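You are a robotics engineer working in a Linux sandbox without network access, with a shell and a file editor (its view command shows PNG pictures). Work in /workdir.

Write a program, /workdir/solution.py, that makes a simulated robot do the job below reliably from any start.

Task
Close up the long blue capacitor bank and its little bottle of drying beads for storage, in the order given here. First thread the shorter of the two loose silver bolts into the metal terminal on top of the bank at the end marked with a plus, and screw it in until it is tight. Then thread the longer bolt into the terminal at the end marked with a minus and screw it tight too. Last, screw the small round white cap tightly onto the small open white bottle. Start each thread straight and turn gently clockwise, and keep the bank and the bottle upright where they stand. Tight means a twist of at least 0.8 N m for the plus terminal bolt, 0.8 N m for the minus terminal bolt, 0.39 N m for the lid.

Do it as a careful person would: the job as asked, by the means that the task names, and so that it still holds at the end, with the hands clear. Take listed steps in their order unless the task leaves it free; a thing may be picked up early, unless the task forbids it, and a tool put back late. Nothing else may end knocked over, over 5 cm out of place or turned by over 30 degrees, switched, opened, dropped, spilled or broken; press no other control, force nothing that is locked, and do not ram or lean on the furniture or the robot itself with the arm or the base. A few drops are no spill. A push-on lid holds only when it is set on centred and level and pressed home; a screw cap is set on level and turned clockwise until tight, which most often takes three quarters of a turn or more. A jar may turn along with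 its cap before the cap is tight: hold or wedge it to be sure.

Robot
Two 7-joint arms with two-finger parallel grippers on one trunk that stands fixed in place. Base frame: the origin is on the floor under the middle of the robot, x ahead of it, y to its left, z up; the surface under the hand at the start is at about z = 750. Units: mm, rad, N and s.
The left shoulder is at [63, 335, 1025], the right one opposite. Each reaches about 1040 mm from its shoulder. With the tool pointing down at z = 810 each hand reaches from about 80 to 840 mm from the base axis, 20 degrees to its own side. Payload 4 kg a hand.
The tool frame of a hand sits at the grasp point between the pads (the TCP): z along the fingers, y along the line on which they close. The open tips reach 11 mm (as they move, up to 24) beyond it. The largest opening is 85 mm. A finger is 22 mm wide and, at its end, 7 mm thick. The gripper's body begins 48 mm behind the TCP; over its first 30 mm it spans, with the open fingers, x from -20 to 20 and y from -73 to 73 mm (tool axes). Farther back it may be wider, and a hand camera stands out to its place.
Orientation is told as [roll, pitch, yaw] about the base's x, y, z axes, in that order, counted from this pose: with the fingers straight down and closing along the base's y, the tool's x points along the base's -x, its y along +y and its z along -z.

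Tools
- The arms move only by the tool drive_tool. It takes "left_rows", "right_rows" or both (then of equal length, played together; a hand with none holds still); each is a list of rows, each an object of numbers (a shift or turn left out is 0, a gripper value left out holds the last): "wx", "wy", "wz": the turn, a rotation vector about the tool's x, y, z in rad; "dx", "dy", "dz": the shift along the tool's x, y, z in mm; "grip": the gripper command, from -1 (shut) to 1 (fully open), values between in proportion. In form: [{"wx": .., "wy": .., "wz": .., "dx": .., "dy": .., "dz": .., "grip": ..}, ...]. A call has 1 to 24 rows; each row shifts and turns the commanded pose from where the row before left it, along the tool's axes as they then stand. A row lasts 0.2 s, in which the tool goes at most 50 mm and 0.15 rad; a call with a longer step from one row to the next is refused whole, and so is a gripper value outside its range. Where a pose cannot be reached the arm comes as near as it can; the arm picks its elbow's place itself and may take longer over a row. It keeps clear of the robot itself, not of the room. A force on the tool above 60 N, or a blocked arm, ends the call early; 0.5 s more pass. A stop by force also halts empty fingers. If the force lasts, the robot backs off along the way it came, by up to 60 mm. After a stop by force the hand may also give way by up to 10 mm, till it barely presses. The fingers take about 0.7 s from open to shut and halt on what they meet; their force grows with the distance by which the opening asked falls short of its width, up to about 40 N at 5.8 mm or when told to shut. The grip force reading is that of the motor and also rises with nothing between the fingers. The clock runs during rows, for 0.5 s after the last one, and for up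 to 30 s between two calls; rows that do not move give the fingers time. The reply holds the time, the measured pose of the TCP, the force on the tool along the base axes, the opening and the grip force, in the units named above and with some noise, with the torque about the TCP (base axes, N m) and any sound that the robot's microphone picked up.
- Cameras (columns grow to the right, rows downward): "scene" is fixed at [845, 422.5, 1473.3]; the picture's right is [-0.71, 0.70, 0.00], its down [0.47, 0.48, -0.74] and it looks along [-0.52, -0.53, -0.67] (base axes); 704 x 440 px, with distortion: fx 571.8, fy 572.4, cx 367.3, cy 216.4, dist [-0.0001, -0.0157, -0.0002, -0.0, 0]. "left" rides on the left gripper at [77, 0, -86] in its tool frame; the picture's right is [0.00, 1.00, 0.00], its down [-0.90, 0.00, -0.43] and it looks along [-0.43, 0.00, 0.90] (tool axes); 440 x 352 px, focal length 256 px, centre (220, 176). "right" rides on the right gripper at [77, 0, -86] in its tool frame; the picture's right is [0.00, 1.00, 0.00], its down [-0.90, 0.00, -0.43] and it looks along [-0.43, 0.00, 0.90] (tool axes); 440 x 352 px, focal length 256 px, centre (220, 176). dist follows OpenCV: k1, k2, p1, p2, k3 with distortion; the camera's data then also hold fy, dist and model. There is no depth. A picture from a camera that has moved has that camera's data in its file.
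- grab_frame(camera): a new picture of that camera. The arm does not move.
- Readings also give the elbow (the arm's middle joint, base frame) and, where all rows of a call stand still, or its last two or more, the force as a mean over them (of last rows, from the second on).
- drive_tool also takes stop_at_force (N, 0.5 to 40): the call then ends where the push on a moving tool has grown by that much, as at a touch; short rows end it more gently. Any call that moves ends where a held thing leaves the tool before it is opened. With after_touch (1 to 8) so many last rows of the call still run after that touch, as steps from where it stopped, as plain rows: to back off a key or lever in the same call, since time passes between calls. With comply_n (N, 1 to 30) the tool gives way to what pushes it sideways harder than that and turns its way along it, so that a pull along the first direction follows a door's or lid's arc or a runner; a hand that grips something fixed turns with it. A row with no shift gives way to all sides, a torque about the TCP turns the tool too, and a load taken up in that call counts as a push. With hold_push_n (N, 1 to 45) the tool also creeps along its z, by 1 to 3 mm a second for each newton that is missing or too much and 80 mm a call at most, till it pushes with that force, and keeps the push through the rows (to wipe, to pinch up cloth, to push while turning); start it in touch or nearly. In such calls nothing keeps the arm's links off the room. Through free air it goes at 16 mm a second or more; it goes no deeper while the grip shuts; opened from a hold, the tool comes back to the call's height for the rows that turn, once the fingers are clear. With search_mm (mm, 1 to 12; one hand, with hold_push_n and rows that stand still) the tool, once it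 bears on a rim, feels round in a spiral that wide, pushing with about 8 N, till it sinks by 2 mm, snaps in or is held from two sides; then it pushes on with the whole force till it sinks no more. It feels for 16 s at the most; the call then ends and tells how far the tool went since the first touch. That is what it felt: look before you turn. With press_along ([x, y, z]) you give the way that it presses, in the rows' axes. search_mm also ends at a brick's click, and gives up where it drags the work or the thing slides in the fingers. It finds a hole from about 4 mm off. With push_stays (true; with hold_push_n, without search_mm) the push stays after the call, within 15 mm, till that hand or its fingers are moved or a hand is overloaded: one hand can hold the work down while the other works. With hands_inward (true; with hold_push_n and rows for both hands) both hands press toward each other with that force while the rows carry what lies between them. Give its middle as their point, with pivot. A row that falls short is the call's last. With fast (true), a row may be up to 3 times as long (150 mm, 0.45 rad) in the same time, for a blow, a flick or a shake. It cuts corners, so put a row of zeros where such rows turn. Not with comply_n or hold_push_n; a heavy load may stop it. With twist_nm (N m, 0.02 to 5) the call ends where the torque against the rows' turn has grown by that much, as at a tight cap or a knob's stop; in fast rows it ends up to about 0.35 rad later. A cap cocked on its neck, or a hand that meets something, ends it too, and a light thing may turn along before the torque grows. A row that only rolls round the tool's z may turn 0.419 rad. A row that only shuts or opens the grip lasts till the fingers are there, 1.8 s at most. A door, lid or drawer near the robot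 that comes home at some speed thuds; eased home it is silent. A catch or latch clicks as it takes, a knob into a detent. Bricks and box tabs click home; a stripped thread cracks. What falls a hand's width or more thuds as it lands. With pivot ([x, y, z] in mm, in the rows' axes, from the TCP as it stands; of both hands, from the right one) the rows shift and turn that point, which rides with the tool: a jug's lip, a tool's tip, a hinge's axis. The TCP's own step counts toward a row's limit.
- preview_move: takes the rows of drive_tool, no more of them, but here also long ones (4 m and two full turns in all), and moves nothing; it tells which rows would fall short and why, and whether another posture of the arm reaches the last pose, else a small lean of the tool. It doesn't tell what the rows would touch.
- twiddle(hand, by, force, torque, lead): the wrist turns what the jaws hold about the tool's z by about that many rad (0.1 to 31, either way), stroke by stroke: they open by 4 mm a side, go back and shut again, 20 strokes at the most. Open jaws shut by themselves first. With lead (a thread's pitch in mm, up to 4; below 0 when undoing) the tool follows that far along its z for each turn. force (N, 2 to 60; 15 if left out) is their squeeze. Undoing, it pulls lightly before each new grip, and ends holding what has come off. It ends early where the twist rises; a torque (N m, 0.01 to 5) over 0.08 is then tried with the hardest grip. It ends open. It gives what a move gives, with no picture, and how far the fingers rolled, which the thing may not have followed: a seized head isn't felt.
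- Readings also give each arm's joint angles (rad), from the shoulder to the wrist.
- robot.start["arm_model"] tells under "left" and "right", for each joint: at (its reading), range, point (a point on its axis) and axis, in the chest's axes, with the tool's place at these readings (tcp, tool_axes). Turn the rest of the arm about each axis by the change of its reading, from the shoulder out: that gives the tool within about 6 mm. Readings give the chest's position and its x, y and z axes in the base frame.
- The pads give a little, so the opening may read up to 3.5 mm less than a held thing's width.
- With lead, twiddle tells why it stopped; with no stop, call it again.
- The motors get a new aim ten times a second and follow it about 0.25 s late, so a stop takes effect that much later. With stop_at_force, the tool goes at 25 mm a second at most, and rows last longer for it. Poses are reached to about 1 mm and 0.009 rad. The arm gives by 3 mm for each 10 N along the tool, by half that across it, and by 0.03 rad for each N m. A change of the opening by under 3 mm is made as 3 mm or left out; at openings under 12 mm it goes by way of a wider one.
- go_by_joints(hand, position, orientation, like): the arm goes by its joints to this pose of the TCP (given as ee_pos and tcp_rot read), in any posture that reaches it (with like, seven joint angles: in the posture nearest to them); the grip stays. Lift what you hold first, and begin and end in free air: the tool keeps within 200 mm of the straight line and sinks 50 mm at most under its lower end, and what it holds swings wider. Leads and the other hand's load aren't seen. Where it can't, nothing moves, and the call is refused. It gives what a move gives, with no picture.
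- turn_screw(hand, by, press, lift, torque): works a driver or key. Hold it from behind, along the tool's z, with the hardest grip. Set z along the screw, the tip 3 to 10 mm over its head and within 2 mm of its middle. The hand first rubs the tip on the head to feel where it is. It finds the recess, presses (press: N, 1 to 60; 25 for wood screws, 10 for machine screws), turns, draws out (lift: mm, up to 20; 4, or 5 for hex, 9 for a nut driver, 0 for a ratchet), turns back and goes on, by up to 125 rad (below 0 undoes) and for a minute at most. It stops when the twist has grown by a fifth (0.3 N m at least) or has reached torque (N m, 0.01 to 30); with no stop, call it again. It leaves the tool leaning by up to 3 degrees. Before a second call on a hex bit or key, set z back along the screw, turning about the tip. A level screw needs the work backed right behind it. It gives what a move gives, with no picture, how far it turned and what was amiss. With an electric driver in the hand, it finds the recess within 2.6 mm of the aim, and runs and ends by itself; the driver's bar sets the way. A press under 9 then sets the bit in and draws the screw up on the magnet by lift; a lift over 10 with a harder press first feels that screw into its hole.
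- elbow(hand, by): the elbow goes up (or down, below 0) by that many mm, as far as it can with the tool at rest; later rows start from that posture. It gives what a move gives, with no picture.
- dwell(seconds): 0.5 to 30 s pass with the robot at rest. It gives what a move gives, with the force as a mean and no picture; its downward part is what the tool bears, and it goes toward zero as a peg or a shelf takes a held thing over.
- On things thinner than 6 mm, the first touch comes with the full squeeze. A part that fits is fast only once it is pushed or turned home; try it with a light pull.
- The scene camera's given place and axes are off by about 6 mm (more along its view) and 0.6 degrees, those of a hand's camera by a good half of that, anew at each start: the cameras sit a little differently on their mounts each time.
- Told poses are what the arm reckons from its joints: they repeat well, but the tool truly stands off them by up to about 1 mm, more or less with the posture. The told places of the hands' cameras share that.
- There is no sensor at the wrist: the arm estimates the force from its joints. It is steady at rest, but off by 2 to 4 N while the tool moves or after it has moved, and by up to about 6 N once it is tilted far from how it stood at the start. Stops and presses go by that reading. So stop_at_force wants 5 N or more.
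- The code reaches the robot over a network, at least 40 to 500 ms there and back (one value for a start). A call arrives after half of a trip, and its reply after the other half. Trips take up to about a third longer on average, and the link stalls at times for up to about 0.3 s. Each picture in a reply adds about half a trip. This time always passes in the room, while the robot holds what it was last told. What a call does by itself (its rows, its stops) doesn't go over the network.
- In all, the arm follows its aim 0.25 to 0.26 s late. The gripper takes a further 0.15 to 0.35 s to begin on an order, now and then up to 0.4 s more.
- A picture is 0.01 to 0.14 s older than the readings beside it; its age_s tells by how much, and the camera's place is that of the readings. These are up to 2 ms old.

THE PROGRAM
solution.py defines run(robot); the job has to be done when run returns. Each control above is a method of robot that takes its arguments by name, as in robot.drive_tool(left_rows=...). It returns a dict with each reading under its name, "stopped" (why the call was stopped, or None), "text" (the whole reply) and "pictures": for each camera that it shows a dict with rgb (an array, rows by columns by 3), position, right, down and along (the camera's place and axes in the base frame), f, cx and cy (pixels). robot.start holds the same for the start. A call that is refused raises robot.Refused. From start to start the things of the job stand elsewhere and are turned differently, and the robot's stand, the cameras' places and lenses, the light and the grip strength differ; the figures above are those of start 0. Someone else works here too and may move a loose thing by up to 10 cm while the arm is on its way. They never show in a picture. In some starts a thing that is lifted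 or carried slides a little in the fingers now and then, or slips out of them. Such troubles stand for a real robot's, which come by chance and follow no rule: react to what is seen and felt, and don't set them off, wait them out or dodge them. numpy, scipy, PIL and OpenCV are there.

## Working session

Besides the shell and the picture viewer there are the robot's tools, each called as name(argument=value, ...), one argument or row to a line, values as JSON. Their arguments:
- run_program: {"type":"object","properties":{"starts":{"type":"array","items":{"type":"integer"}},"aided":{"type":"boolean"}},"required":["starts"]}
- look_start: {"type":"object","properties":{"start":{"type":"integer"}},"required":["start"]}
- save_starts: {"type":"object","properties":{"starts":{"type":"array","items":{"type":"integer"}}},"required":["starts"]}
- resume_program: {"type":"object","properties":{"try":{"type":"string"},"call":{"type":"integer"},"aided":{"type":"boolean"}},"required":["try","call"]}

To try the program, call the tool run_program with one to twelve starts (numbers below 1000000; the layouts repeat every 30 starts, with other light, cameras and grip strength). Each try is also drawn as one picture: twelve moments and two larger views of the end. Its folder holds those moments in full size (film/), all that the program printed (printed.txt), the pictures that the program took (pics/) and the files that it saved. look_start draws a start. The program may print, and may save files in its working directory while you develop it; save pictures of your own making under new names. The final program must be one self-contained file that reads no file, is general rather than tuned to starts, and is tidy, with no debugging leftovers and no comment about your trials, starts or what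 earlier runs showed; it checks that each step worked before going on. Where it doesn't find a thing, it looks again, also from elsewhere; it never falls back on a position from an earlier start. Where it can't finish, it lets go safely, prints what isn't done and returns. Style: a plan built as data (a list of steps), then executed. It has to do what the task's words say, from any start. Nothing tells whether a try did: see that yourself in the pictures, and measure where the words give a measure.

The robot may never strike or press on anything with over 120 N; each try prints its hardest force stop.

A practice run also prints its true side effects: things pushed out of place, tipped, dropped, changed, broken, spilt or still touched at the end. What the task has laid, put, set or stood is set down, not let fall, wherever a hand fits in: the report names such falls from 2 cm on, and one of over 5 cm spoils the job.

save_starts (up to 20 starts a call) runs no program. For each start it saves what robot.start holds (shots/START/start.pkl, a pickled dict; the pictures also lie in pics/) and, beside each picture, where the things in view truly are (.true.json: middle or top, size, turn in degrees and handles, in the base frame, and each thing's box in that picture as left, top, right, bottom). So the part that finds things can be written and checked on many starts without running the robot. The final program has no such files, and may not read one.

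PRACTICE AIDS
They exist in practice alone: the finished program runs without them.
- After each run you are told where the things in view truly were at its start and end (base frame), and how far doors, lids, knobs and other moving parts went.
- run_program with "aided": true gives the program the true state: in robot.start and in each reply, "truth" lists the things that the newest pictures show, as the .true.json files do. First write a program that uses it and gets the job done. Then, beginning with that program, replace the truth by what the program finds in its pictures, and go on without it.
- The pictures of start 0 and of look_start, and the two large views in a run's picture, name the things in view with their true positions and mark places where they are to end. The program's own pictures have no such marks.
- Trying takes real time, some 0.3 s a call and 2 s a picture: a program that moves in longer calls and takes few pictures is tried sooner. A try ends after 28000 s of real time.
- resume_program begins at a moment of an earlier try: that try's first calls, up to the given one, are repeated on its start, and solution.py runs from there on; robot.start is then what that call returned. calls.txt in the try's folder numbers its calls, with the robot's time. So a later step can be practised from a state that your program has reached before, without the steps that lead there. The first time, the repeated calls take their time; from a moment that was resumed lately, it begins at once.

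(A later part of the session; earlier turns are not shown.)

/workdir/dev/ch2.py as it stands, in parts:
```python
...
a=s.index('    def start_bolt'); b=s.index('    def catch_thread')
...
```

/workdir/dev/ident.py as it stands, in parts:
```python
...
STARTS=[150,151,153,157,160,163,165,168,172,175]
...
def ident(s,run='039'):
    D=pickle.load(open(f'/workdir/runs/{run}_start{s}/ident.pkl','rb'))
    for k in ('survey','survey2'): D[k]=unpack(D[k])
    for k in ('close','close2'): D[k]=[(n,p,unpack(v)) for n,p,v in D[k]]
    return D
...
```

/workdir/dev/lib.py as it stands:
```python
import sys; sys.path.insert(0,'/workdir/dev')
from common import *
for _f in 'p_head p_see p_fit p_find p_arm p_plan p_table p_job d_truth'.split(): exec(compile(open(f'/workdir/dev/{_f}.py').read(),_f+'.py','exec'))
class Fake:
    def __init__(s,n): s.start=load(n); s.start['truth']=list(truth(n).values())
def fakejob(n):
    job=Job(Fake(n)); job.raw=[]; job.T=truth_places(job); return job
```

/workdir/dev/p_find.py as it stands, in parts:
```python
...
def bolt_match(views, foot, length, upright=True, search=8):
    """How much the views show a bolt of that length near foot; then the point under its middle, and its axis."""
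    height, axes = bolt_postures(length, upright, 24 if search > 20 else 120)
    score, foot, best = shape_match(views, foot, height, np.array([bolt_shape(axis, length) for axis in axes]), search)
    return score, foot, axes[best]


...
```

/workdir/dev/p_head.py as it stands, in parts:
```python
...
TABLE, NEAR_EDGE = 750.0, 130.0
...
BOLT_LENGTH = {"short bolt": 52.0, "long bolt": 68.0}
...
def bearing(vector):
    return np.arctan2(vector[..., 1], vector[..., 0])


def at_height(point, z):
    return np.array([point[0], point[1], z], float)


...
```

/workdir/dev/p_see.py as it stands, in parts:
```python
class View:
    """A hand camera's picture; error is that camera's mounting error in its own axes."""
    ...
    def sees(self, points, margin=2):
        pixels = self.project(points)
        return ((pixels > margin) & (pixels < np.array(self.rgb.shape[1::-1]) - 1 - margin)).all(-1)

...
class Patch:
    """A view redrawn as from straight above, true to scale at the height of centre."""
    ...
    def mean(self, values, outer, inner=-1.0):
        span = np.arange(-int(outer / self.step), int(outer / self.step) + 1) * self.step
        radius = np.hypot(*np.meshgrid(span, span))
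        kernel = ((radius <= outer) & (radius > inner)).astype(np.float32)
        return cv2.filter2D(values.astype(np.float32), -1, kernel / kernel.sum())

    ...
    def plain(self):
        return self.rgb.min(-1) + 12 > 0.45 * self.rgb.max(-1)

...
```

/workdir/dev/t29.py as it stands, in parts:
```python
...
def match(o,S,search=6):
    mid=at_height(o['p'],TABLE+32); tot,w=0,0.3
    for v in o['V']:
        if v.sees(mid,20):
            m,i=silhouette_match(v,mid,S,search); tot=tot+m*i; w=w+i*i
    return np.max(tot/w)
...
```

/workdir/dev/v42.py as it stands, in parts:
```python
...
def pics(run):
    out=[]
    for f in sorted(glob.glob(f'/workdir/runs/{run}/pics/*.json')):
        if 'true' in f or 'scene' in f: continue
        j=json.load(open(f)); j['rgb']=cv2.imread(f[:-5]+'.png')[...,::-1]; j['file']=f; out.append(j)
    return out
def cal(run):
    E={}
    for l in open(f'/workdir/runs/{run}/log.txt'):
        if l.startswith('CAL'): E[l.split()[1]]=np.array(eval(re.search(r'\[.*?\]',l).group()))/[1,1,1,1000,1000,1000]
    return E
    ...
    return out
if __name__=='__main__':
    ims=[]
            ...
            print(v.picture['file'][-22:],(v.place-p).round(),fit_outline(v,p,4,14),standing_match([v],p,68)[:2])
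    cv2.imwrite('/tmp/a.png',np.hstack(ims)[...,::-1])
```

run_program(
  starts=[230,231,232,233,234,235],
  aided=true,
)

```text
start 230: the program ran to its end; ended at 1785 s after 589 calls; force stops 0; side effects: plus bolt tipped; picture: runs/048_start230/film.png
truly, at the start (base frame, mm): supercapacitor bank middle [574.0, -140.0, 821.0], turned -98.0 degrees; silica gel bottle middle [377.0, 322.0, 782.0], turned -8.0 degrees; plus terminal bolt middle [430.0, -180.0, 776.0], turned 90.0 degrees; plus terminal nut middle [430.0, -180.0, 765.0], turned to 90.0 degrees (shut 0.0, open 7862.0); plus terminal washer middle [430.0, -180.0, 758.0], slid to -0.2 (shut 0.0, open 27.0); minus terminal bolt middle [430.0, -20.0, 784.0], turned 90.0 degrees; minus terminal nut middle [430.0, -20.0, 765.0], turned to 90.0 degrees (shut 0.0, open 12470.0); minus terminal washer middle [430.0, -20.0, 758.0], slid to -0.2 (shut 0.0, open 43.0); lid middle [420.0, 120.0, 756.0], turned 90.0 degrees
truly, at the end (base frame, mm): supercapacitor bank middle [574.0, -140.0, 821.0], turned -98.0 degrees; silica gel bottle middle [377.0, 322.0, 782.0], turned -8.0 degrees; black box lid middle [676.0, -584.0, 813.0], turned 105.0 degrees; black storage box middle [676.0, -584.0, 789.0], turned 105.0 degrees; disc case lid middle [678.0, -590.0, 760.0], turned to -0.0 degrees (shut 0.0, open 175.0); clear disc case middle [678.0, -590.0, 754.0], turned 105.0 degrees; steel parts dish middle [700.0, 345.0, 771.0], turned 90.0 degrees
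truly, parts that move: plus terminal nut turns from 0 (shut) to 7862 (open) degrees: 90 at the start, 90 to 90 on the way, 90 at the end; plus terminal washer slides from 0 (shut) to 27 (open) mm: -0.2 at the start, -0.2 to -0 on the way, -0 at the end; minus terminal nut turns from 0 (shut) to 12470 (open) degrees: 90 at the start, 90 to 90 on the way, 90 at the end; minus terminal washer slides from 0 (shut) to 43 (open) mm: -0.2 at the start, -0.2 to -0.2 on the way, -0.2 at the end; disc case lid turns from 0 (shut) to 175 (open) degrees: -0 at the start, -0 to -0 on the way, -0 at the end; black probe-end clip lever turns from 0 (shut) to 38 (open) degrees: 3.1 at the start, 3.1 to 3.1 on the way, 3.1 at the end; minus spring washer slides from 0 (shut) to 44 (open) mm: 0.3 at the start, 0.3 to 0.3 on the way, 0.3 at the end; red probe-end clip lever turns from 0 (shut) to 38 (open) degrees: 3.4 at the start, 3.4 to 3.4 on the way, 3.4 at the end
Could not thread the short bolt into the plus terminal: the short bolt slipped from the fingers.
Could not find the long bolt: the long bolt is not to be seen.
Could not find the short bolt: the short bolt is not to be seen.
Could not find the short bolt: the short bolt is not to be seen.
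Could not find the short bolt: the short bolt is not to be seen.
Could not find the short bolt: the short bolt is not to be seen.
Could not find the short bolt: the short bolt is not to be seen.
Not done: find the short bolt; note what else is on the table; stand the short bolt up if it lies; stand the long bolt up if it lies; pick up the short bolt; thread the short bolt into the plus terminal; screw the short bolt in; tighten the short bolt; pick up the long bolt; thread the long bolt into the minus terminal; screw the long bolt in; tighten the long bolt; pick up the cap; set the cap on the bottle; take hold of the bottle; screw the cap tight.

start 231: the program ran to its end; ended at 2047 s after 841 calls; force stops 1, the hardest at 73 N; side effects: none; picture: runs/048_start231/film.png
truly, at the start (base frame, mm): supercapacitor bank middle [555.0, -84.0, 821.0], turned 112.0 degrees; silica gel bottle middle [379.0, 286.0, 782.0], turned -144.0 degrees; plus terminal bolt middle [380.0, -130.0, 776.0], turned 90.0 degrees; lid middle [370.0, 170.0, 756.0], turned 90.0 degrees; minus terminal bolt middle [380.0, 30.0, 784.0], turned 90.0 degrees; plus terminal nut middle [380.0, -130.0, 765.0], turned to 90.0 degrees (shut 0.0, open 7862.0); plus terminal washer middle [380.0, -130.0, 758.0], slid to -0.2 (shut 0.0, open 27.0); minus terminal nut middle [380.0, 30.0, 765.0], turned to 90.0 degrees (shut 0.0, open 12470.0); minus terminal washer middle [380.0, 30.0, 758.0], slid to -0.2 (shut 0.0, open 43.0); insulating tape middle [620.0, 200.0, 759.0], turned 90.0 degrees
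truly, at the end (base frame, mm): supercapacitor bank middle [555.0, -82.0, 821.0], turned 111.0 degrees; silica gel bottle middle [377.0, 283.0, 782.0], turned -149.0 degrees; black box lid middle [626.0, -534.0, 813.0], turned 105.0 degrees; black storage box middle [626.0, -534.0, 789.0], turned 105.0 degrees; disc case lid middle [628.0, -540.0, 760.0], turned to -0.0 degrees (shut 0.0, open 175.0); clear disc case middle [628.0, -540.0, 754.0], turned 105.0 degrees; shrink-wrapped pack of blank discs middle [714.0, -671.0, 782.0], turned 90.0 degrees; offcut of white wire middle [694.0, -719.0, 778.0]; disc spindle middle [714.0, -671.0, 804.0], turned 90.0 degrees; plus terminal bolt middle [611.0, -231.0, 911.0], turned 166.0 degrees; lid middle [377.0, 283.0, 812.0], turned -119.0 degrees; plus terminal nut middle [611.0, -231.0, 900.0], turned to 90.0 degrees (shut 0.0, open 7862.0); plus terminal washer middle [611.0, -231.0, 894.0], slid to -0.0 (shut 0.0, open 27.0)
truly, parts that move: plus terminal nut turns from 0 (shut) to 7862 (open) degrees: 90 at the start, 90 to 90 on the way, 90 at the end; plus terminal washer slides from 0 (shut) to 27 (open) mm: -0.2 at the start, -0.2 to 0 on the way, -0 at the end; minus terminal nut turns from 0 (shut) to 12470 (open) degrees: 90 at the start, 90 to 90 on the way, 90 at the end; minus terminal washer slides from 0 (shut) to 43 (open) mm: -0.2 at the start, -0.2 to -0 on the way, -0 at the end; disc case lid turns from 0 (shut) to 175 (open) degrees: -0 at the start, -0 to -0 on the way, -0 at the end; black probe-end clip lever turns from 0 (shut) to 38 (open) degrees: 3.1 at the start, 3.1 to 3.1 on the way, 3.1 at the end; red probe-end clip lever turns from 0 (shut) to 38 (open) degrees: 3.4 at the start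, 3.4 to 3.4 on the way, 3.4 at the end; multimeter hold button slides from 0 (shut) to 2 (open) mm: -0 at the start, -0 to -0 on the way, -0 at the end
Could not thread the short bolt into the plus terminal: the right hand was stopped in row 6 (right hand): the force on the tool passed its limit at 73 N (the readings are from after the stop); the commanded pose is now the measured one.
Could not thread the long bolt into the minus terminal: the long bolt slipped from the fingers.
Could not stand the long bolt up if it lies: there is no room to take the lying long bolt.
Could not stand the long bolt up if it lies: the left arm cannot take the planned posture.
Both bolts and the cap are screwed on.

start 232: the program ran to its end; ended at 1475 s after 535 calls; force stops 1, the hardest at 84 N; side effects: plus bolt tipped; picture: runs/048_start232/film.png
truly, at the start (base frame, mm): supercapacitor bank middle [402.0, -132.0, 821.0], turned -95.0 degrees; silica gel bottle middle [399.0, 238.0, 782.0], turned 130.0 degrees; minus terminal bolt middle [330.0, -20.0, 784.0], turned 90.0 degrees; plus terminal bolt middle [330.0, -180.0, 776.0], turned 90.0 degrees; minus terminal nut middle [330.0, -20.0, 765.0], turned to 90.0 degrees (shut 0.0, open 12470.0); lid middle [320.0, 120.0, 756.0], turned 90.0 degrees; plus terminal washer middle [330.0, -180.0, 758.0], slid to -0.2 (shut 0.0, open 27.0); minus terminal washer middle [330.0, -20.0, 758.0], slid to -0.2 (shut 0.0, open 43.0); insulating tape middle [570.0, 150.0, 759.0], turned 90.0 degrees; steel parts dish middle [600.0, 345.0, 771.0], turned 90.0 degrees
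truly, at the end (base frame, mm): supercapacitor bank middle [402.0, -132.0, 821.0], turned -95.0 degrees; silica gel bottle middle [399.0, 238.0, 782.0], turned 130.0 degrees; black box lid middle [576.0, -584.0, 813.0], turned 105.0 degrees; pen pot middle [545.0, 570.0, 799.0], turned 90.0 degrees; disc case lid middle [578.0, -590.0, 760.0], turned to -0.0 degrees (shut 0.0, open 175.0); clear disc case middle [578.0, -590.0, 754.0], turned 105.0 degrees; yellow duster middle [702.0, 537.0, 751.0], its own corners [[805.0, 437.0, 751.0], [804.0, 634.0, 751.0], [606.0, 634.0, 751.0], [607.0, 437.0, 752.0]], 100% lying open; steel parts dish middle [600.0, 345.0, 771.0], turned 90.0 degrees; red test probe middle [722.0, -453.0, 758.0], turned 89.0 degrees; black test probe middle [678.0, -393.0, 756.0], turned 57.0 degrees; black probe lead middle [722.0, -443.0, 754.0]
truly, parts that move: minus terminal nut turns from 0 (shut) to 12470 (open) degrees: 90 at the start, 90 to 90 on the way, 90 at the end; plus terminal washer slides from 0 (shut) to 27 (open) mm: -0.2 at the start, -0.2 to 0 on the way, 0 at the end; minus terminal washer slides from 0 (shut) to 43 (open) mm: -0.2 at the start, -0.2 to -0.2 on the way, -0.2 at the end; disc case lid turns from 0 (shut) to 175 (open) degrees: -0 at the start, -0 to -0 on the way, -0 at the end; power strip switch turns from -11 (shut) to 11 (open) degrees: -11 at the start, -11 to -11 on the way, -11 at the end; black probe-end clip lever turns from 0 (shut) to 38 (open) degrees: 3.1 at the start, 3.1 to 3.1 on the way, 3.1 at the end; multimeter range dial turns from 0 (shut) to 180 (open) degrees: 54 at the start, 54 to 54 on the way, 54 at the end; multimeter hold button slides from 0 (shut) to 2 (open) mm: -0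 at the start, -0 to -0 on the way, -0 at the end
Could not thread the short bolt into the plus terminal: the left hand was stopped in row 4 (left hand): the force on the tool passed its limit at 84 N (the readings are from after the stop); the commanded pose is now the measured one.
Could not find the short bolt: the short bolt is not to be seen.
Could not find the short bolt: the short bolt is not to be seen.
Could not find the short bolt: the short bolt is not to be seen.
Could not find the short bolt: the short bolt is not to be seen.
Could not find the short bolt: the short bolt is not to be seen.
Not done: find the short bolt; note what else is on the table; stand the short bolt up if it lies; stand the long bolt up if it lies; pick up the short bolt; thread the short bolt into the plus terminal; screw the short bolt in; tighten the short bolt; pick up the long bolt; thread the long bolt into the minus terminal; screw the long bolt in; tighten the long bolt; pick up the cap; set the cap on the bottle; take hold of the bottle; screw the cap tight.

start 233: the program ran to its end; ended at 1458 s after 567 calls; force stops 0; side effects: plus bolt tipped; picture: runs/048_start233/film.png
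truly, at the start (base frame, mm): supercapacitor bank middle [550.0, -137.0, 821.0], turned 96.0 degrees; silica gel bottle middle [400.0, 419.0, 782.0], turned -18.0 degrees; minus terminal bolt middle [380.0, -20.0, 784.0], turned 90.0 degrees; plus terminal bolt middle [380.0, -180.0, 776.0], turned 90.0 degrees; minus terminal nut middle [380.0, -20.0, 765.0], turned to 90.0 degrees (shut 0.0, open 12470.0); minus terminal washer middle [380.0, -20.0, 758.0], slid to -0.2 (shut 0.0, open 43.0); plus terminal nut middle [380.0, -180.0, 765.0], turned to 90.0 degrees (shut 0.0, open 7862.0); plus terminal washer middle [380.0, -180.0, 758.0], slid to -0.2 (shut 0.0, open 27.0); lid middle [370.0, 120.0, 756.0], turned 90.0 degrees
truly, at the end (base frame, mm): supercapacitor bank middle [550.0, -137.0, 821.0], turned 96.0 degrees; silica gel bottle middle [400.0, 419.0, 782.0], turned -18.0 degrees; black box lid middle [626.0, -584.0, 813.0], turned 105.0 degrees; pen pot middle [595.0, 570.0, 799.0], turned 90.0 degrees; black storage box middle [626.0, -584.0, 789.0], turned 105.0 degrees; disc case lid middle [628.0, -590.0, 760.0], turned to -0.0 degrees (shut 0.0, open 175.0); clear disc case middle [628.0, -590.0, 754.0], turned 105.0 degrees; steel parts dish middle [650.0, 345.0, 771.0], turned 90.0 degrees; yellow duster middle [752.0, 537.0, 751.0], its own corners [[855.0, 437.0, 751.0], [854.0, 634.0, 751.0], [655.0, 634.0, 751.0], [657.0, 437.0, 752.0]], 100% lying open; black test probe middle [728.0, -393.0, 756.0], turned 57.0 degrees; black probe lead middle [772.0, -443.0, 754.0]
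truly, parts that move: minus terminal nut turns from 0 (shut) to 12470 (open) degrees: 90 at the start, 90 to 90 on the way, 90 at the end; minus terminal washer slides from 0 (shut) to 43 (open) mm: -0.2 at the start, -0.2 to -0.2 on the way, -0.2 at the end; plus terminal nut turns from 0 (shut) to 7862 (open) degrees: 90 at the start, 90 to 90 on the way, 90 at the end; plus terminal washer slides from 0 (shut) to 27 (open) mm: -0.2 at the start, -0.2 to 0 on the way, 0 at the end; disc case lid turns from 0 (shut) to 175 (open) degrees: -0 at the start, -0 to -0 on the way, -0 at the end; multimeter range dial turns from 0 (shut) to 180 (open) degrees: 54 at the start, 54 to 54 on the way, 54 at the end; minus spring washer slides from 0 (shut) to 44 (open) mm: 0.3 at the start, 0.3 to 0.3 on the way, 0.3 at the end; multimeter hold button slides from 0 (shut) to 2 (open) mm: -0 at the start, -0 to -0 on the way, -0 at the end
Could not thread the short bolt into the plus terminal: the short bolt slipped from the fingers.
Could not find the short bolt: the short bolt is not to be seen.
Could not find the short bolt: the short bolt is not to be seen.
Could not find the short bolt: the short bolt is not to be seen.
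Could not find the short bolt: the short bolt is not to be seen.
Could not find the short bolt: the short bolt is not to be seen.
Not done: find the short bolt; note what else is on the table; stand the short bolt up if it lies; stand the long bolt up if it lies; pick up the short bolt; thread the short bolt into the plus terminal; screw the short bolt in; tighten the short bolt; pick up the long bolt; thread the long bolt into the minus terminal; screw the long bolt in; tighten the long bolt; pick up the cap; set the cap on the bottle; take hold of the bottle; screw the cap tight.

start 234: the program ran to its end; ended at 2293 s after 804 calls; force stops 1, the hardest at 84 N; side effects: minus bolt tipped; picture: runs/048_start234/film.png
truly, at the start (base frame, mm): supercapacitor bank middle [632.0, -206.0, 821.0], turned 71.0 degrees; silica gel bottle middle [495.0, 333.0, 782.0], turned 98.0 degrees; plus terminal bolt middle [430.0, -230.0, 776.0], turned 90.0 degrees; minus terminal bolt middle [430.0, -70.0, 784.0], turned 90.0 degrees; plus terminal nut middle [430.0, -230.0, 765.0], turned to 90.0 degrees (shut 0.0, open 7862.0); plus terminal washer middle [430.0, -230.0, 758.0], slid to -0.2 (shut 0.0, open 27.0); minus terminal nut middle [430.0, -70.0, 765.0], turned to 90.0 degrees (shut 0.0, open 12470.0); minus terminal washer middle [430.0, -70.0, 758.0], slid to -0.2 (shut 0.0, open 43.0); lid middle [420.0, 70.0, 756.0], turned 90.0 degrees
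truly, at the end (base frame, mm): supercapacitor bank middle [632.0, -206.0, 821.0], turned 71.0 degrees; silica gel bottle middle [495.0, 333.0, 782.0], turned 98.0 degrees; plus terminal bolt middle [579.0, -356.0, 911.0], turned 172.0 degrees; plus terminal nut middle [579.0, -356.0, 900.0], turned to 90.0 degrees (shut 0.0, open 7862.0); plus terminal washer middle [579.0, -356.0, 894.0], slid to -0.1 (shut 0.0, open 27.0); black box lid middle [676.0, -634.0, 813.0], turned 105.0 degrees; black storage box middle [676.0, -634.0, 789.0], turned 105.0 degrees; disc case lid middle [678.0, -640.0, 760.0], turned to -0.0 degrees (shut 0.0, open 175.0); clear disc case middle [678.0, -640.0, 754.0], turned 105.0 degrees; black test probe middle [778.0, -443.0, 756.0], turned 57.0 degrees
truly, parts that move: plus terminal nut turns from 0 (shut) to 7862 (open) degrees: 90 at the start, 90 to 90 on the way, 90 at the end; plus terminal washer slides from 0 (shut) to 27 (open) mm: -0.2 at the start, -0.2 to -0 on the way, -0.1 at the end; minus terminal nut turns from 0 (shut) to 12470 (open) degrees: 90 at the start, 90 to 90 on the way, 90 at the end; minus terminal washer slides from 0 (shut) to 43 (open) mm: -0.2 at the start, -0.2 to 0 on the way, 0 at the end; disc case lid turns from 0 (shut) to 175 (open) degrees: -0 at the start, -0 to -0 on the way, -0 at the end; black probe-end clip lever turns from 0 (shut) to 38 (open) degrees: 3.1 at the start, 3.1 to 3.1 on the way, 3.1 at the end; multimeter range dial turns from 0 (shut) to 180 (open) degrees: 54 at the start, 54 to 54 on the way, 54 at the end; minus spring washer slides from 0 (shut) to 44 (open) mm: 0.3 at the start, 0.3 to 0.3 on the way, 0.3 at the end
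Could not thread the short bolt into the plus terminal: the right hand was stopped in row 6 (right hand): the force on the tool passed its limit at 84 N (the readings are from after the stop); the commanded pose is now the measured one.
Could not thread the long bolt into the minus terminal: the long bolt slipped from the fingers.
Could not stand the long bolt up if it lies: the right hand missed the long bolt.
Could not find the long bolt: the long bolt is not to be seen.
Could not find the bank: the bank's terminals are not to be seen.
Could not find the long bolt: the long bolt is not to be seen.
Could not find the long bolt: the long bolt is not to be seen.
Could not find the long bolt: the long bolt is not to be seen.
Could not find the long bolt: the long bolt is not to be seen.
Not done: find the long bolt; find the short bolt; note what else is on the table; stand the short bolt up if it lies; stand the long bolt up if it lies; pick up the long bolt; thread the long bolt into the minus terminal; screw the long bolt in; tighten the long bolt; pick up the cap; set the cap on the bottle; take hold of the bottle; screw the cap tight.

start 235: the program ran to its end; ended at 2080 s after 891 calls; force stops 1, the hardest at 98 N; side effects: none; picture: runs/048_start235/film.png
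truly, at the start (base frame, mm): supercapacitor bank middle [477.0, -152.0, 821.0], turned -91.0 degrees; silica gel bottle middle [309.0, 406.0, 782.0], turned -63.0 degrees; plus terminal bolt middle [330.0, -180.0, 776.0], turned 90.0 degrees; minus terminal bolt middle [330.0, -20.0, 784.0], turned 90.0 degrees; plus terminal nut middle [330.0, -180.0, 765.0], turned to 90.0 degrees (shut 0.0, open 7862.0); plus terminal washer middle [330.0, -180.0, 758.0], slid to -0.2 (shut 0.0, open 27.0); minus terminal nut middle [330.0, -20.0, 765.0], turned to 90.0 degrees (shut 0.0, open 12470.0); lid middle [320.0, 120.0, 756.0], turned 90.0 degrees; minus terminal washer middle [330.0, -20.0, 758.0], slid to -0.2 (shut 0.0, open 43.0); steel parts dish middle [600.0, 345.0, 771.0], turned 90.0 degrees; insulating tape middle [570.0, 150.0, 759.0], turned 90.0 degrees
truly, at the end (base frame, mm): supercapacitor bank middle [476.0, -152.0, 821.0], turned -91.0 degrees; silica gel bottle middle [308.0, 406.0, 782.0], turned -76.0 degrees; black box lid middle [576.0, -584.0, 813.0], turned 105.0 degrees; pen pot middle [545.0, 570.0, 799.0], turned 90.0 degrees; minus terminal bolt middle [472.0, -319.0, 919.0], turned 141.0 degrees; minus terminal nut middle [472.0, -319.0, 900.0], turned to 90.0 degrees (shut 0.0, open 12470.0); minus terminal washer middle [472.0, -319.0, 894.0], slid to -0.1 (shut 0.0, open 43.0); disc case lid middle [578.0, -590.0, 760.0], turned to -0.0 degrees (shut 0.0, open 175.0); clear disc case middle [578.0, -590.0, 754.0], turned 105.0 degrees; lid middle [308.0, 406.0, 812.0], turned -131.0 degrees; yellow duster middle [702.0, 537.0, 751.0], its own corners [[805.0, 437.0, 751.0], [804.0, 634.0, 751.0], [605.0, 634.0, 751.0], [607.0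, 437.0, 752.0]], 100% lying open; steel parts dish middle [600.0, 345.0, 771.0], turned 90.0 degrees; red test probe middle [723.0, -452.0, 758.0], turned 89.0 degrees; black test probe middle [678.0, -393.0, 756.0], turned 57.0 degrees; black probe lead middle [722.0, -443.0, 754.0]
truly, parts that move: plus terminal nut turns from 0 (shut) to 7862 (open) degrees: 90 at the start, 90 to 90 on the way, 90 at the end; plus terminal washer slides from 0 (shut) to 27 (open) mm: -0.2 at the start, -0.2 to 0 on the way, -0.1 at the end; minus terminal nut turns from 0 (shut) to 12470 (open) degrees: 90 at the start, 90 to 90 on the way, 90 at the end; minus terminal washer slides from 0 (shut) to 43 (open) mm: -0.2 at the start, -0.2 to 0 on the way, -0.1 at the end; disc case lid turns from 0 (shut) to 175 (open) degrees: -0 at the start, -0 to -0 on the way, -0 at the end; power strip switch turns from -11 (shut) to 11 (open) degrees: -11 at the start, -11 to -11 on the way, -11 at the end; black probe-end clip lever turns from 0 (shut) to 38 (open) degrees: 3.1 at the start, 3.1 to 3.1 on the way, 3.1 at the end; multimeter range dial turns from 0 (shut) to 180 (open) degrees: 54 at the start, 54 to 54 on the way, 54 at the end
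Could not thread the short bolt into the plus terminal: the short bolt slipped from the fingers.
Could not find the long bolt: the long bolt is not to be seen.
Could not stand the short bolt up if it lies: the right arm cannot take the planned posture.
Could not thread the long bolt into the minus terminal: the right hand was stopped in row 2 (right hand): the force on the tool passed its limit at 98 N (the readings are from after the stop); the commanded pose is now the measured one.
Both bolts and the cap are screwed on.
```

```bash
cd /workdir/runs; for s in 230 231 233 235; do echo == $s; grep -E "LAID|truth (plus|minus)|SETBACK|  try |  (short|long) bolt |  stand |set down" 048_start$s/log.txt | sed 's/terminal bolt//; s/      truth/ T/' | cut -c1-130 | awk '/LAID|SETBACK/{f=1} f' | head -34; done
```

```text
== 230
LAID [418.64, -152.11, 759.3]
 T plus  [437.0, -111.0, 762.0] 171.0 98
SETBACK the short bolt slipped from the fingers
  try long bolt True 0.37 [430.68, -19.09, 750.0]
  long bolt True [430.68, -19.09, 750.0] {'short bolt': 0.08, 'long bolt': 0.25}
  try long bolt True 0.08 [491.48, 436.34, 750.0]
  try long bolt True 0.08 [559.71, 501.53, 750.0]
SETBACK the long bolt is not to be seen
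  try long bolt True 0.37 [430.96, -19.56, 750.0]
  long bolt True [430.96, -19.56, 750.0] {'short bolt': 0.07, 'long bolt': 0.28}
  try short bolt True 0.16 [430.91, -19.47, 750.0]
  short bolt True [430.91, -19.47, 750.0] {'short bolt': 0.1, 'long bolt': 0.3}
  try short bolt True 0.11 [432.2, -15.18, 750.0]
  short bolt True [432.2, -15.18, 750.0] {'short bolt': 0.07, 'long bolt': 0.26}
  try short bolt True 0.1 [649.44, -149.75, 750.0]
  try short bolt True 0.14 [549.47, -304.33, 890.0]
  short bolt True [549.47, -304.33, 890.0] {'short bolt': 0.09, 'long bolt': 0.05}
  try short bolt True 0.11 [597.48, 14.39, 890.0]
  try short bolt True 0.07 [586.25, -210.07, 890.0]
  try short bolt False 0.17 [763.33, 241.78, 750.0]
  short bolt False [763.33, 241.78, 750.0] {'short bolt': 0.23, 'long bolt': 0.28}
  try short bolt False 0.14 [789.12, 69.8, 750.0]
  short bolt False [789.12, 69.8, 750.0] {'short bolt': 0.06, 'long bolt': 0.07}
  try short bolt False 0.14 [634.83, -185.93, 750.0]
  short bolt False [634.83, -185.93, 750.0] {'short bolt': 0.11, 'long bolt': 0.16}
SETBACK the short bolt is not to be seen
  try long bolt True 0.48 [430.32, -19.6, 750.0]
  long bolt True [430.32, -19.6, 750.0] {'short bolt': 0.07, 'long bolt': 0.32}
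  try short bolt True 0.27 [778.9, 115.22, 750.0]
  short bolt True [778.9, 115.22, 750.0] {'short bolt': 0.03, 'long bolt': 0.07}
  try short bolt True 0.19 [430.18, -19.58, 750.0]
  short bolt True [430.18, -19.58, 750.0] {'short bolt': 0.07, 'long bolt': 0.34}
  try short bolt True 0.08 [346.24, 279.94, 750.0]
  try short bolt True 0.21 [548.53, -304.84, 890.0]
== 231
SETBACK the right hand was stopped in row 6 (right hand): the force on the tool passed its limit at 73 N (the readings are from af
  try long bolt True 0.42 [380.71, 30.76, 750.0]
  long bolt True [380.71, 30.76, 750.0] {'short bolt': 0.2, 'long bolt': 0.41}
  try short bolt True 0.32 [380.11, -129.08, 750.0]
  short bolt True [380.11, -129.08, 750.0] {'short bolt': 0.44, 'long bolt': 0.18}
 T plus  [620.0, -266.0, 954.0] 158.0 0
 T plus  [614.0, -231.0, 919.0] 158.0 0
LAID [349.35, 18.11, 759.3]
 T minus  [315.0, -23.0, 761.0] 137.0 95
SETBACK the long bolt slipped from the fingers
  try long bolt True 0.21 [725.52, 153.11, 750.0]
  long bolt True [725.52, 153.11, 750.0] {'short bolt': 0.07, 'long bolt': 0.05}
  try long bolt True 0.15 [711.21, 203.09, 750.0]
  long bolt True [711.21, 203.09, 750.0] {'short bolt': 0.03, 'long bolt': 0.09}
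  try long bolt True 0.13 [716.43, 216.9, 750.0]
  long bolt True [716.43, 216.9, 750.0] {'short bolt': 0.03, 'long bolt': 0.07}
  try long bolt True 0.14 [494.76, 73.1, 890.0]
  long bolt True [494.76, 73.1, 890.0] {'short bolt': 0.1, 'long bolt': 0.04}
  try long bolt True 0.09 [595.06, -186.68, 890.0]
  try long bolt True 0.04 [562.55, -102.07, 890.0]
  try long bolt False 0.2 [714.97, 293.1, 750.0]
  long bolt False [714.97, 293.1, 750.0] {'short bolt': 0.17, 'long bolt': 0.19}
  try long bolt False 0.2 [519.86, -254.14, 750.0]
  long bolt False [519.86, -254.14, 750.0] {'short bolt': 0.16, 'long bolt': 0.23}
  stand 0.0 left True [513.25, -248.91, 761.4] -48.0 [1.39, 1.6, -0.98, 0.07, 3.01, -2.0, 2.1] [0.38, 0.24, 0.42, 2.13, 1.89, -1.3
SETBACK there is no room to take the lying long bolt
  try long bolt True 0.49 [728.13, 164.93, 750.0]
  long bolt True [728.13, 164.93, 750.0] {'short bolt': 0.17, 'long bolt': 0.02}
  try long bolt True 0.25 [716.85, 213.15, 750.0]
  long bolt True [716.85, 213.15, 750.0] {'short bolt': 0.05, 'long bolt': 0.08}
  try long bolt True 0.1 [332.72, -0.22, 750.0]
  try long bolt True 0.15 [496.3, 74.59, 890.0]
  long bolt True [496.3, 74.59, 890.0] {'short bolt': 0.09, 'long bolt': 0.09}
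  try long bolt True 0.07 [557.45, -146.55, 890.0]
== 233
LAID [398.64, -193.34, 759.3]
 T plus  [441.0, -210.0, 762.0] -105.0 98
SETBACK the short bolt slipped from the fingers
  try long bolt True 0.42 [380.07, -19.39, 750.0]
  long bolt True [380.07, -19.39, 750.0] {'short bolt': 0.09, 'long bolt': 0.33}
  try short bolt True 0.17 [377.84, -19.23, 750.0]
  short bolt True [377.84, -19.23, 750.0] {'short bolt': 0.09, 'long bolt': 0.32}
  try short bolt True 0.14 [419.53, -201.83, 750.0]
  short bolt True [419.53, -201.83, 750.0] {'short bolt': 0.06, 'long bolt': 0.06}
  try short bolt True 0.1 [433.66, 394.76, 750.0]
  try short bolt True 0.23 [533.16, 31.32, 890.0]
  short bolt True [533.16, 31.32, 890.0] {'short bolt': 0.16, 'long bolt': 0.06}
  try short bolt True 0.1 [566.55, -296.48, 890.0]
  try short bolt True 0.09 [580.73, -259.79, 890.0]
  try short bolt False 0.17 [699.51, 218.56, 750.0]
  short bolt False [699.51, 218.56, 750.0] {'short bolt': 0.16, 'long bolt': 0.26}
  try short bolt False 0.14 [604.85, -61.79, 750.0]
  short bolt False [604.85, -61.79, 750.0] {'short bolt': 0.12, 'long bolt': 0.16}
  try short bolt False 0.13 [463.51, 602.5, 750.0]
  short bolt False [463.51, 602.5, 750.0] {'short bolt': 0.09, 'long bolt': 0.11}
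SETBACK the short bolt is not to be seen
  try long bolt True 0.37 [380.5, -19.44, 750.0]
  long bolt True [380.5, -19.44, 750.0] {'short bolt': 0.12, 'long bolt': 0.32}
  try short bolt True 0.17 [380.67, -19.28, 750.0]
  short bolt True [380.67, -19.28, 750.0] {'short bolt': 0.13, 'long bolt': 0.32}
  try short bolt True 0.11 [719.0, 167.12, 750.0]
  try short bolt True 0.11 [425.21, -101.56, 750.0]
  try short bolt True 0.18 [565.6, -295.78, 890.0]
  short bolt True [565.6, -295.78, 890.0] {'short bolt': 0.13, 'long bolt': 0.09}
  try short bolt True 0.15 [533.87, 27.04, 890.0]
  short bolt True [533.87, 27.04, 890.0] {'short bolt': 0.12, 'long bolt': 0.02}
  try short bolt True 0.09 [539.63, -261.08, 890.0]
  try short bolt False 0.18 [715.14, 237.55, 750.0]
  short bolt False [715.14, 237.55, 750.0] {'short bolt': 0.16, 'long bolt': 0.18}
== 235
LAID [321.02, -266.64, 759.3]
 T plus  [325.0, -315.0, 762.0] -157.0 98
SETBACK the short bolt slipped from the fingers
  try long bolt True 0.44 [329.66, -19.85, 750.0]
  long bolt True [329.66, -19.85, 750.0] {'short bolt': 0.09, 'long bolt': 0.25}
  try long bolt True 0.4 [678.34, 116.61, 750.0]
  long bolt True [678.34, 116.61, 750.0] {'short bolt': 0.11, 'long bolt': 0.02}
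  try long bolt True 0.28 [666.1, 165.98, 750.0]
  long bolt True [666.1, 165.98, 750.0] {'short bolt': 0.16, 'long bolt': 0.06}
SETBACK the long bolt is not to be seen
  try long bolt True 0.46 [329.9, -19.34, 750.0]
  long bolt True [329.9, -19.34, 750.0] {'short bolt': 0.09, 'long bolt': 0.28}
  try short bolt True 0.2 [329.51, -19.08, 750.0]
  short bolt True [329.51, -19.08, 750.0] {'short bolt': 0.09, 'long bolt': 0.26}
  try short bolt True 0.18 [678.1, 115.81, 750.0]
  short bolt True [678.1, 115.81, 750.0] {'short bolt': 0.15, 'long bolt': 0.03}
  try short bolt True 0.09 [335.78, 384.1, 750.0]
  try short bolt True 0.15 [473.49, -318.11, 890.0]
  short bolt True [473.49, -318.11, 890.0] {'short bolt': 0.12, 'long bolt': 0.03}
  try short bolt True 0.05 [458.7, -16.73, 890.0]
  try short bolt True 0.03 [501.94, -90.37, 890.0]
  try short bolt False 0.21 [663.79, 237.45, 750.0]
  short bolt False [663.79, 237.45, 750.0] {'short bolt': 0.19, 'long bolt': 0.22}
  try short bolt False 0.16 [665.2, 241.29, 750.0]
  short bolt False [665.2, 241.29, 750.0] {'short bolt': 0.19, 'long bolt': 0.22}
  try short bolt False 0.15 [325.24, -315.25, 750.0]
  short bolt False [325.24, -315.25, 750.0] {'short bolt': 0.34, 'long bolt': 0.16}
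  stand 0.38 right True [324.8, -315.11, 761.44] -81.0 [-1.44, 0.34, -1.13, 1.81, -0.25, 1.47, -1.06] [-0.89, 0.27, -0.47, 2.17, 2
 T plus  [325.0, -314.0, 786.0] -156.0 98
 T minus  [330.0, -20.0, 784.0] 90.0 0
SETBACK the right arm cannot take the planned posture
  try long bolt True 0.43 [329.57, -19.64, 750.0]
  long bolt True [329.57, -19.64, 750.0] {'short bolt': 0.18, 'long bolt': 0.4}
  try short bolt True 0.3 [328.69, -179.41, 750.0]
```

```bash
cd /workdir/dev; cat > v48.py <<'E'
from v42 import *
CASES={230:('short bolt',[437,-111]),231:('long bolt',[315,-23]),233:('short bolt',[441,-210]),235:('short bolt',[325,-315])}
def allviews(run):
    E=cal(run); out=[]
    for j in pics(run): out.append(View(j,E['left' if 'left' in j['file'][-12:] else 'right']))
    out.sort(key=lambda v:int(re.match(r'\d+',v.picture['file'].split('/')[-1]).group()))
    return out
def split(run):
    """first survey, and the pictures of the first search after the bolt was laid"""
    V=allviews(run); high=[i for i,v in enumerate(V) if abs(v.place[2]-1156)<4]
    groups=[]
    for i in high:
        if groups and i-groups[-1][-1]<=1: groups[-1].append(i)
        else: groups.append([i])
    return V,[g for g in groups if len(g)>=8]
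if __name__=='__main__':
    rows=[]
    for s,(name,p) in CASES.items():
        V,G=split(f'048_start{s}'); p=np.array(p+[761.]); g=G[2 if s==231 else 1]; print(s,[(x[0],len(x)) for x in G])
        vs=sorted([v for v in V[g[0]:g[0]+22] if v.sees(p,20)],key=lambda v:np.linalg.norm(v.place-p))[:8]; ims=[]
        for v in vs:
            im=cv2.resize(Patch(v,p,60,0.6).rgb.astype(np.uint8),(200,200)); m=bolt_match([v],at_height(p,TABLE),BOLT_LENGTH[name],False,8)
            cv2.putText(im,f"{s} {m[0]:.2f} {np.degrees(bearing(m[2])):.0f} d{np.linalg.norm(v.place-p):.0f}",(2,12),0,0.45,(0,255,0)); ims.append(im)
        rows.append(np.hstack(ims+[ims[0]*0]*(8-len(ims))))
    cv2.imwrite('/tmp/a.png',np.vstack(rows)[...,::-1])
E
python v48.py
```

```text
Traceback (most recent call last):
  File "/workdir/dev/v48.py", line 19, in <module>
    V,G=split(f'048_start{s}'); p=np.array(p+[761.]); g=G[2 if s==231 else 1]; print(s,[(x[0],len(x)) for x in G])
                                                        ~^^^^^^^^^^^^^^^^^^^^
IndexError: list index out of range
```

View /tmp/a.png

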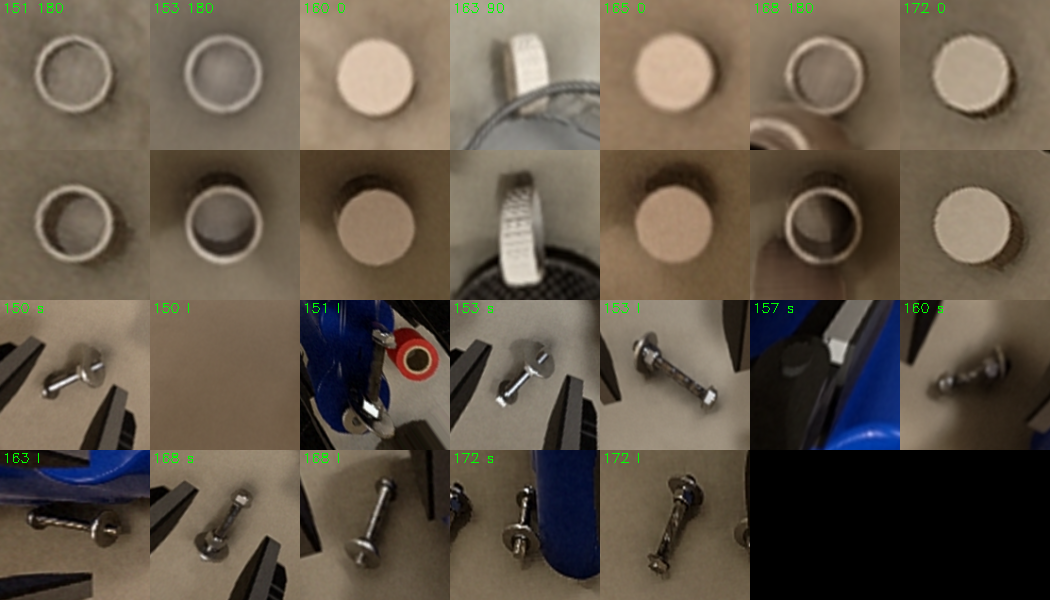

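```bash
cd /workdir/dev; python - <<'E'
from v48 import *
V=allviews('048_start230'); print(len(V),[int(v.place[2]) for v in V])
E
```

```text
203 [1269, 1170, 1162, 1163, 1161, 1162, 1162, 1157, 1157, 1157, 1158, 1158, 1142, 1021, 1021, 1021, 1021, 1141, 1133, 1016, 1015, 1015, 1016, 1137, 1040, 1040, 1049, 1046, 973, 972, 968, 968, 1041, 1040, 1040, 1041, 953, 921, 910, 1161, 1163, 1161, 1161, 1163, 1158, 1158, 1158, 1156, 1159, 1011, 1013, 1009, 1008, 1163, 1161, 1162, 1162, 1162, 1158, 1157, 1157, 1159, 1157, 1013, 1012, 1009, 1008, 1092, 1093, 1008, 1007, 1008, 1008, 1007, 1007, 1092, 1092, 1011, 1014, 1013, 1013, 1092, 1093, 1162, 1162, 1162, 1162, 1161, 1158, 1157, 1157, 1158, 1157, 1012, 1012, 1008, 1008, 1092, 1093, 1008, 1008, 1013, 1013, 1008, 1008, 1095, 1092, 1095, 1098, 1013, 1013, 973, 973, 1093, 1093, 1162, 1162, 1162, 1162, 1163, 1158, 1157, 1157, 1158, 1157, 1014, 1012, 1008, 1008, 1093, 1093, 1008, 1009, 1008, 1008, 1094, 1094, 1095, 1097, 1012, 1012, 1090, 1093, 1013, 1013, 1163, 1162, 1162, 1163, 1161, 1159, 1157, 1157, 1158, 1157, 1011, 1012, 1008, 1008, 1093, 1093, 1008, 1008, 1008, 1007, 1094, 1093, 1008, 1008, 1092, 1094, 1012, 1011, 1163, 1162, 1162, 1163, 1162, 1158, 1159, 1157, 1157, 1158, 1014, 1011, 1008, 1009, 1093, 1092, 1007, 1008, 1008, 1007, 1093, 1093, 1099, 1099, 1013, 1011, 1013, 1012, 972, 973]
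```

```bash
cd /workdir/dev; sed -i 's/abs(v.place\[2\]-1156)<4/abs(v.place[2]-1160)<9/' v48.py; python v48.py
```

```text
230 [(2, 10), (39, 10), (53, 10), (83, 10), (115, 10), (145, 10), (173, 10)]
231 [(2, 10), (38, 10), (88, 10), (116, 10), (139, 10)]
233 [(2, 10), (39, 10), (69, 10), (99, 10), (133, 10), (165, 10)]
235 [(2, 10), (57, 10), (88, 10), (138, 10)]
```

View /tmp/a.png

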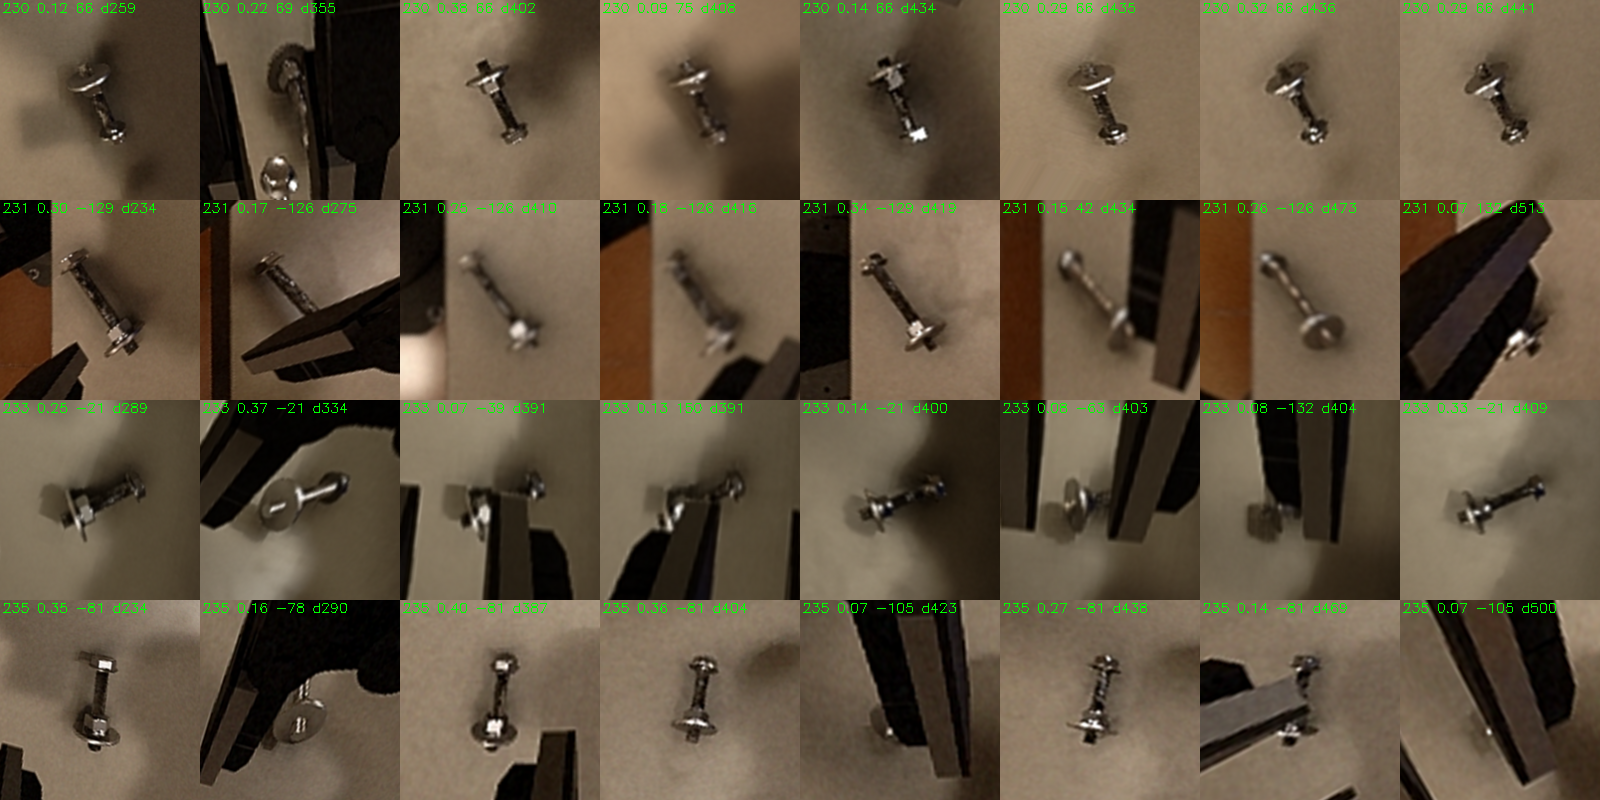

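```bash
cd /workdir/dev; cat > t34.py <<'E'
from v48 import *
from ident import ident, STARTS
def bare_table(views,lim=0.25):
    free = seen = np.uint8(0)
    for view in views:
        patch = Patch(view, np.array([560.0, 0.0, TABLE]), 760, 2.5)
        points = patch.points
        near = patch.seen & (np.linalg.norm(points - view.place, axis=-1) < 620)
        calm = near & (patch.mean(patch.busy, 5) < lim) & patch.plain()
        if calm.sum() > 100:
            shade = np.log((cv2.blur(patch.rgb, (3, 3)) + 8) / (np.median(patch.rgb[calm], 0) + 8))
            alike = calm & (abs(shade - shade[..., 1:2]).max(-1) < 0.22) & (shade[..., 1] > -0.9)
            free = free | cv2.morphologyEx(alike.astype(np.uint8), cv2.MORPH_OPEN, np.ones((7, 7)))
            seen = seen | near
    return points, free, seen
def sets():
    for s,(name,p) in CASES.items():
        V,G=split(f'048_start{s}'); g=G[2 if s==231 else 1]
        yield s,V[:G[0][-1]+1],V[g[0]:g[0]+18],[(name,np.array(p+[761.]))]
    for s in STARTS:
        D=ident(s); T=[(n,np.array(D['T2'][t]['centre'])) for n,t in (('short bolt','plus terminal bolt'),('long bolt','minus terminal bolt'),('cap','lid')) if t in D['T2'] and 700<D['T2'][t]['centre'][2]<850 and D['T2'][t]['tilt']>20]
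        if T: yield s,D['survey'],D['survey2'],T
if __name__=='__main__':
    ims=[]
    for s,old,new,T in sets():
        P,f0,s0=bare_table(old); _,f1,s1=bare_table(new)
        im=np.zeros(f0.shape+(3,),np.uint8); im[(f0>0)&(f1>0)]=90; im[(f0>0)&(f1==0)&(s1>0)]=(0,255,255); im[(f0==0)&(f1>0)]=(140,60,0)
        for n,p in T: cv2.circle(im,(int((p[0]-P[0,0,0])/2.5),int((p[1]-P[0,0,1])/2.5)),22,(0,0,255),1)
        im=im[90:560,130:430].copy(); cv2.putText(im,str(s),(2,14),0,0.5,(0,255,0)); ims.append(im)
    ims=ims[:12]
    cv2.imwrite('/tmp/a.png',np.vstack([np.hstack(ims[:6]),np.hstack(ims[6:])]))
E
python t34.py
```

```text
(no output)
```

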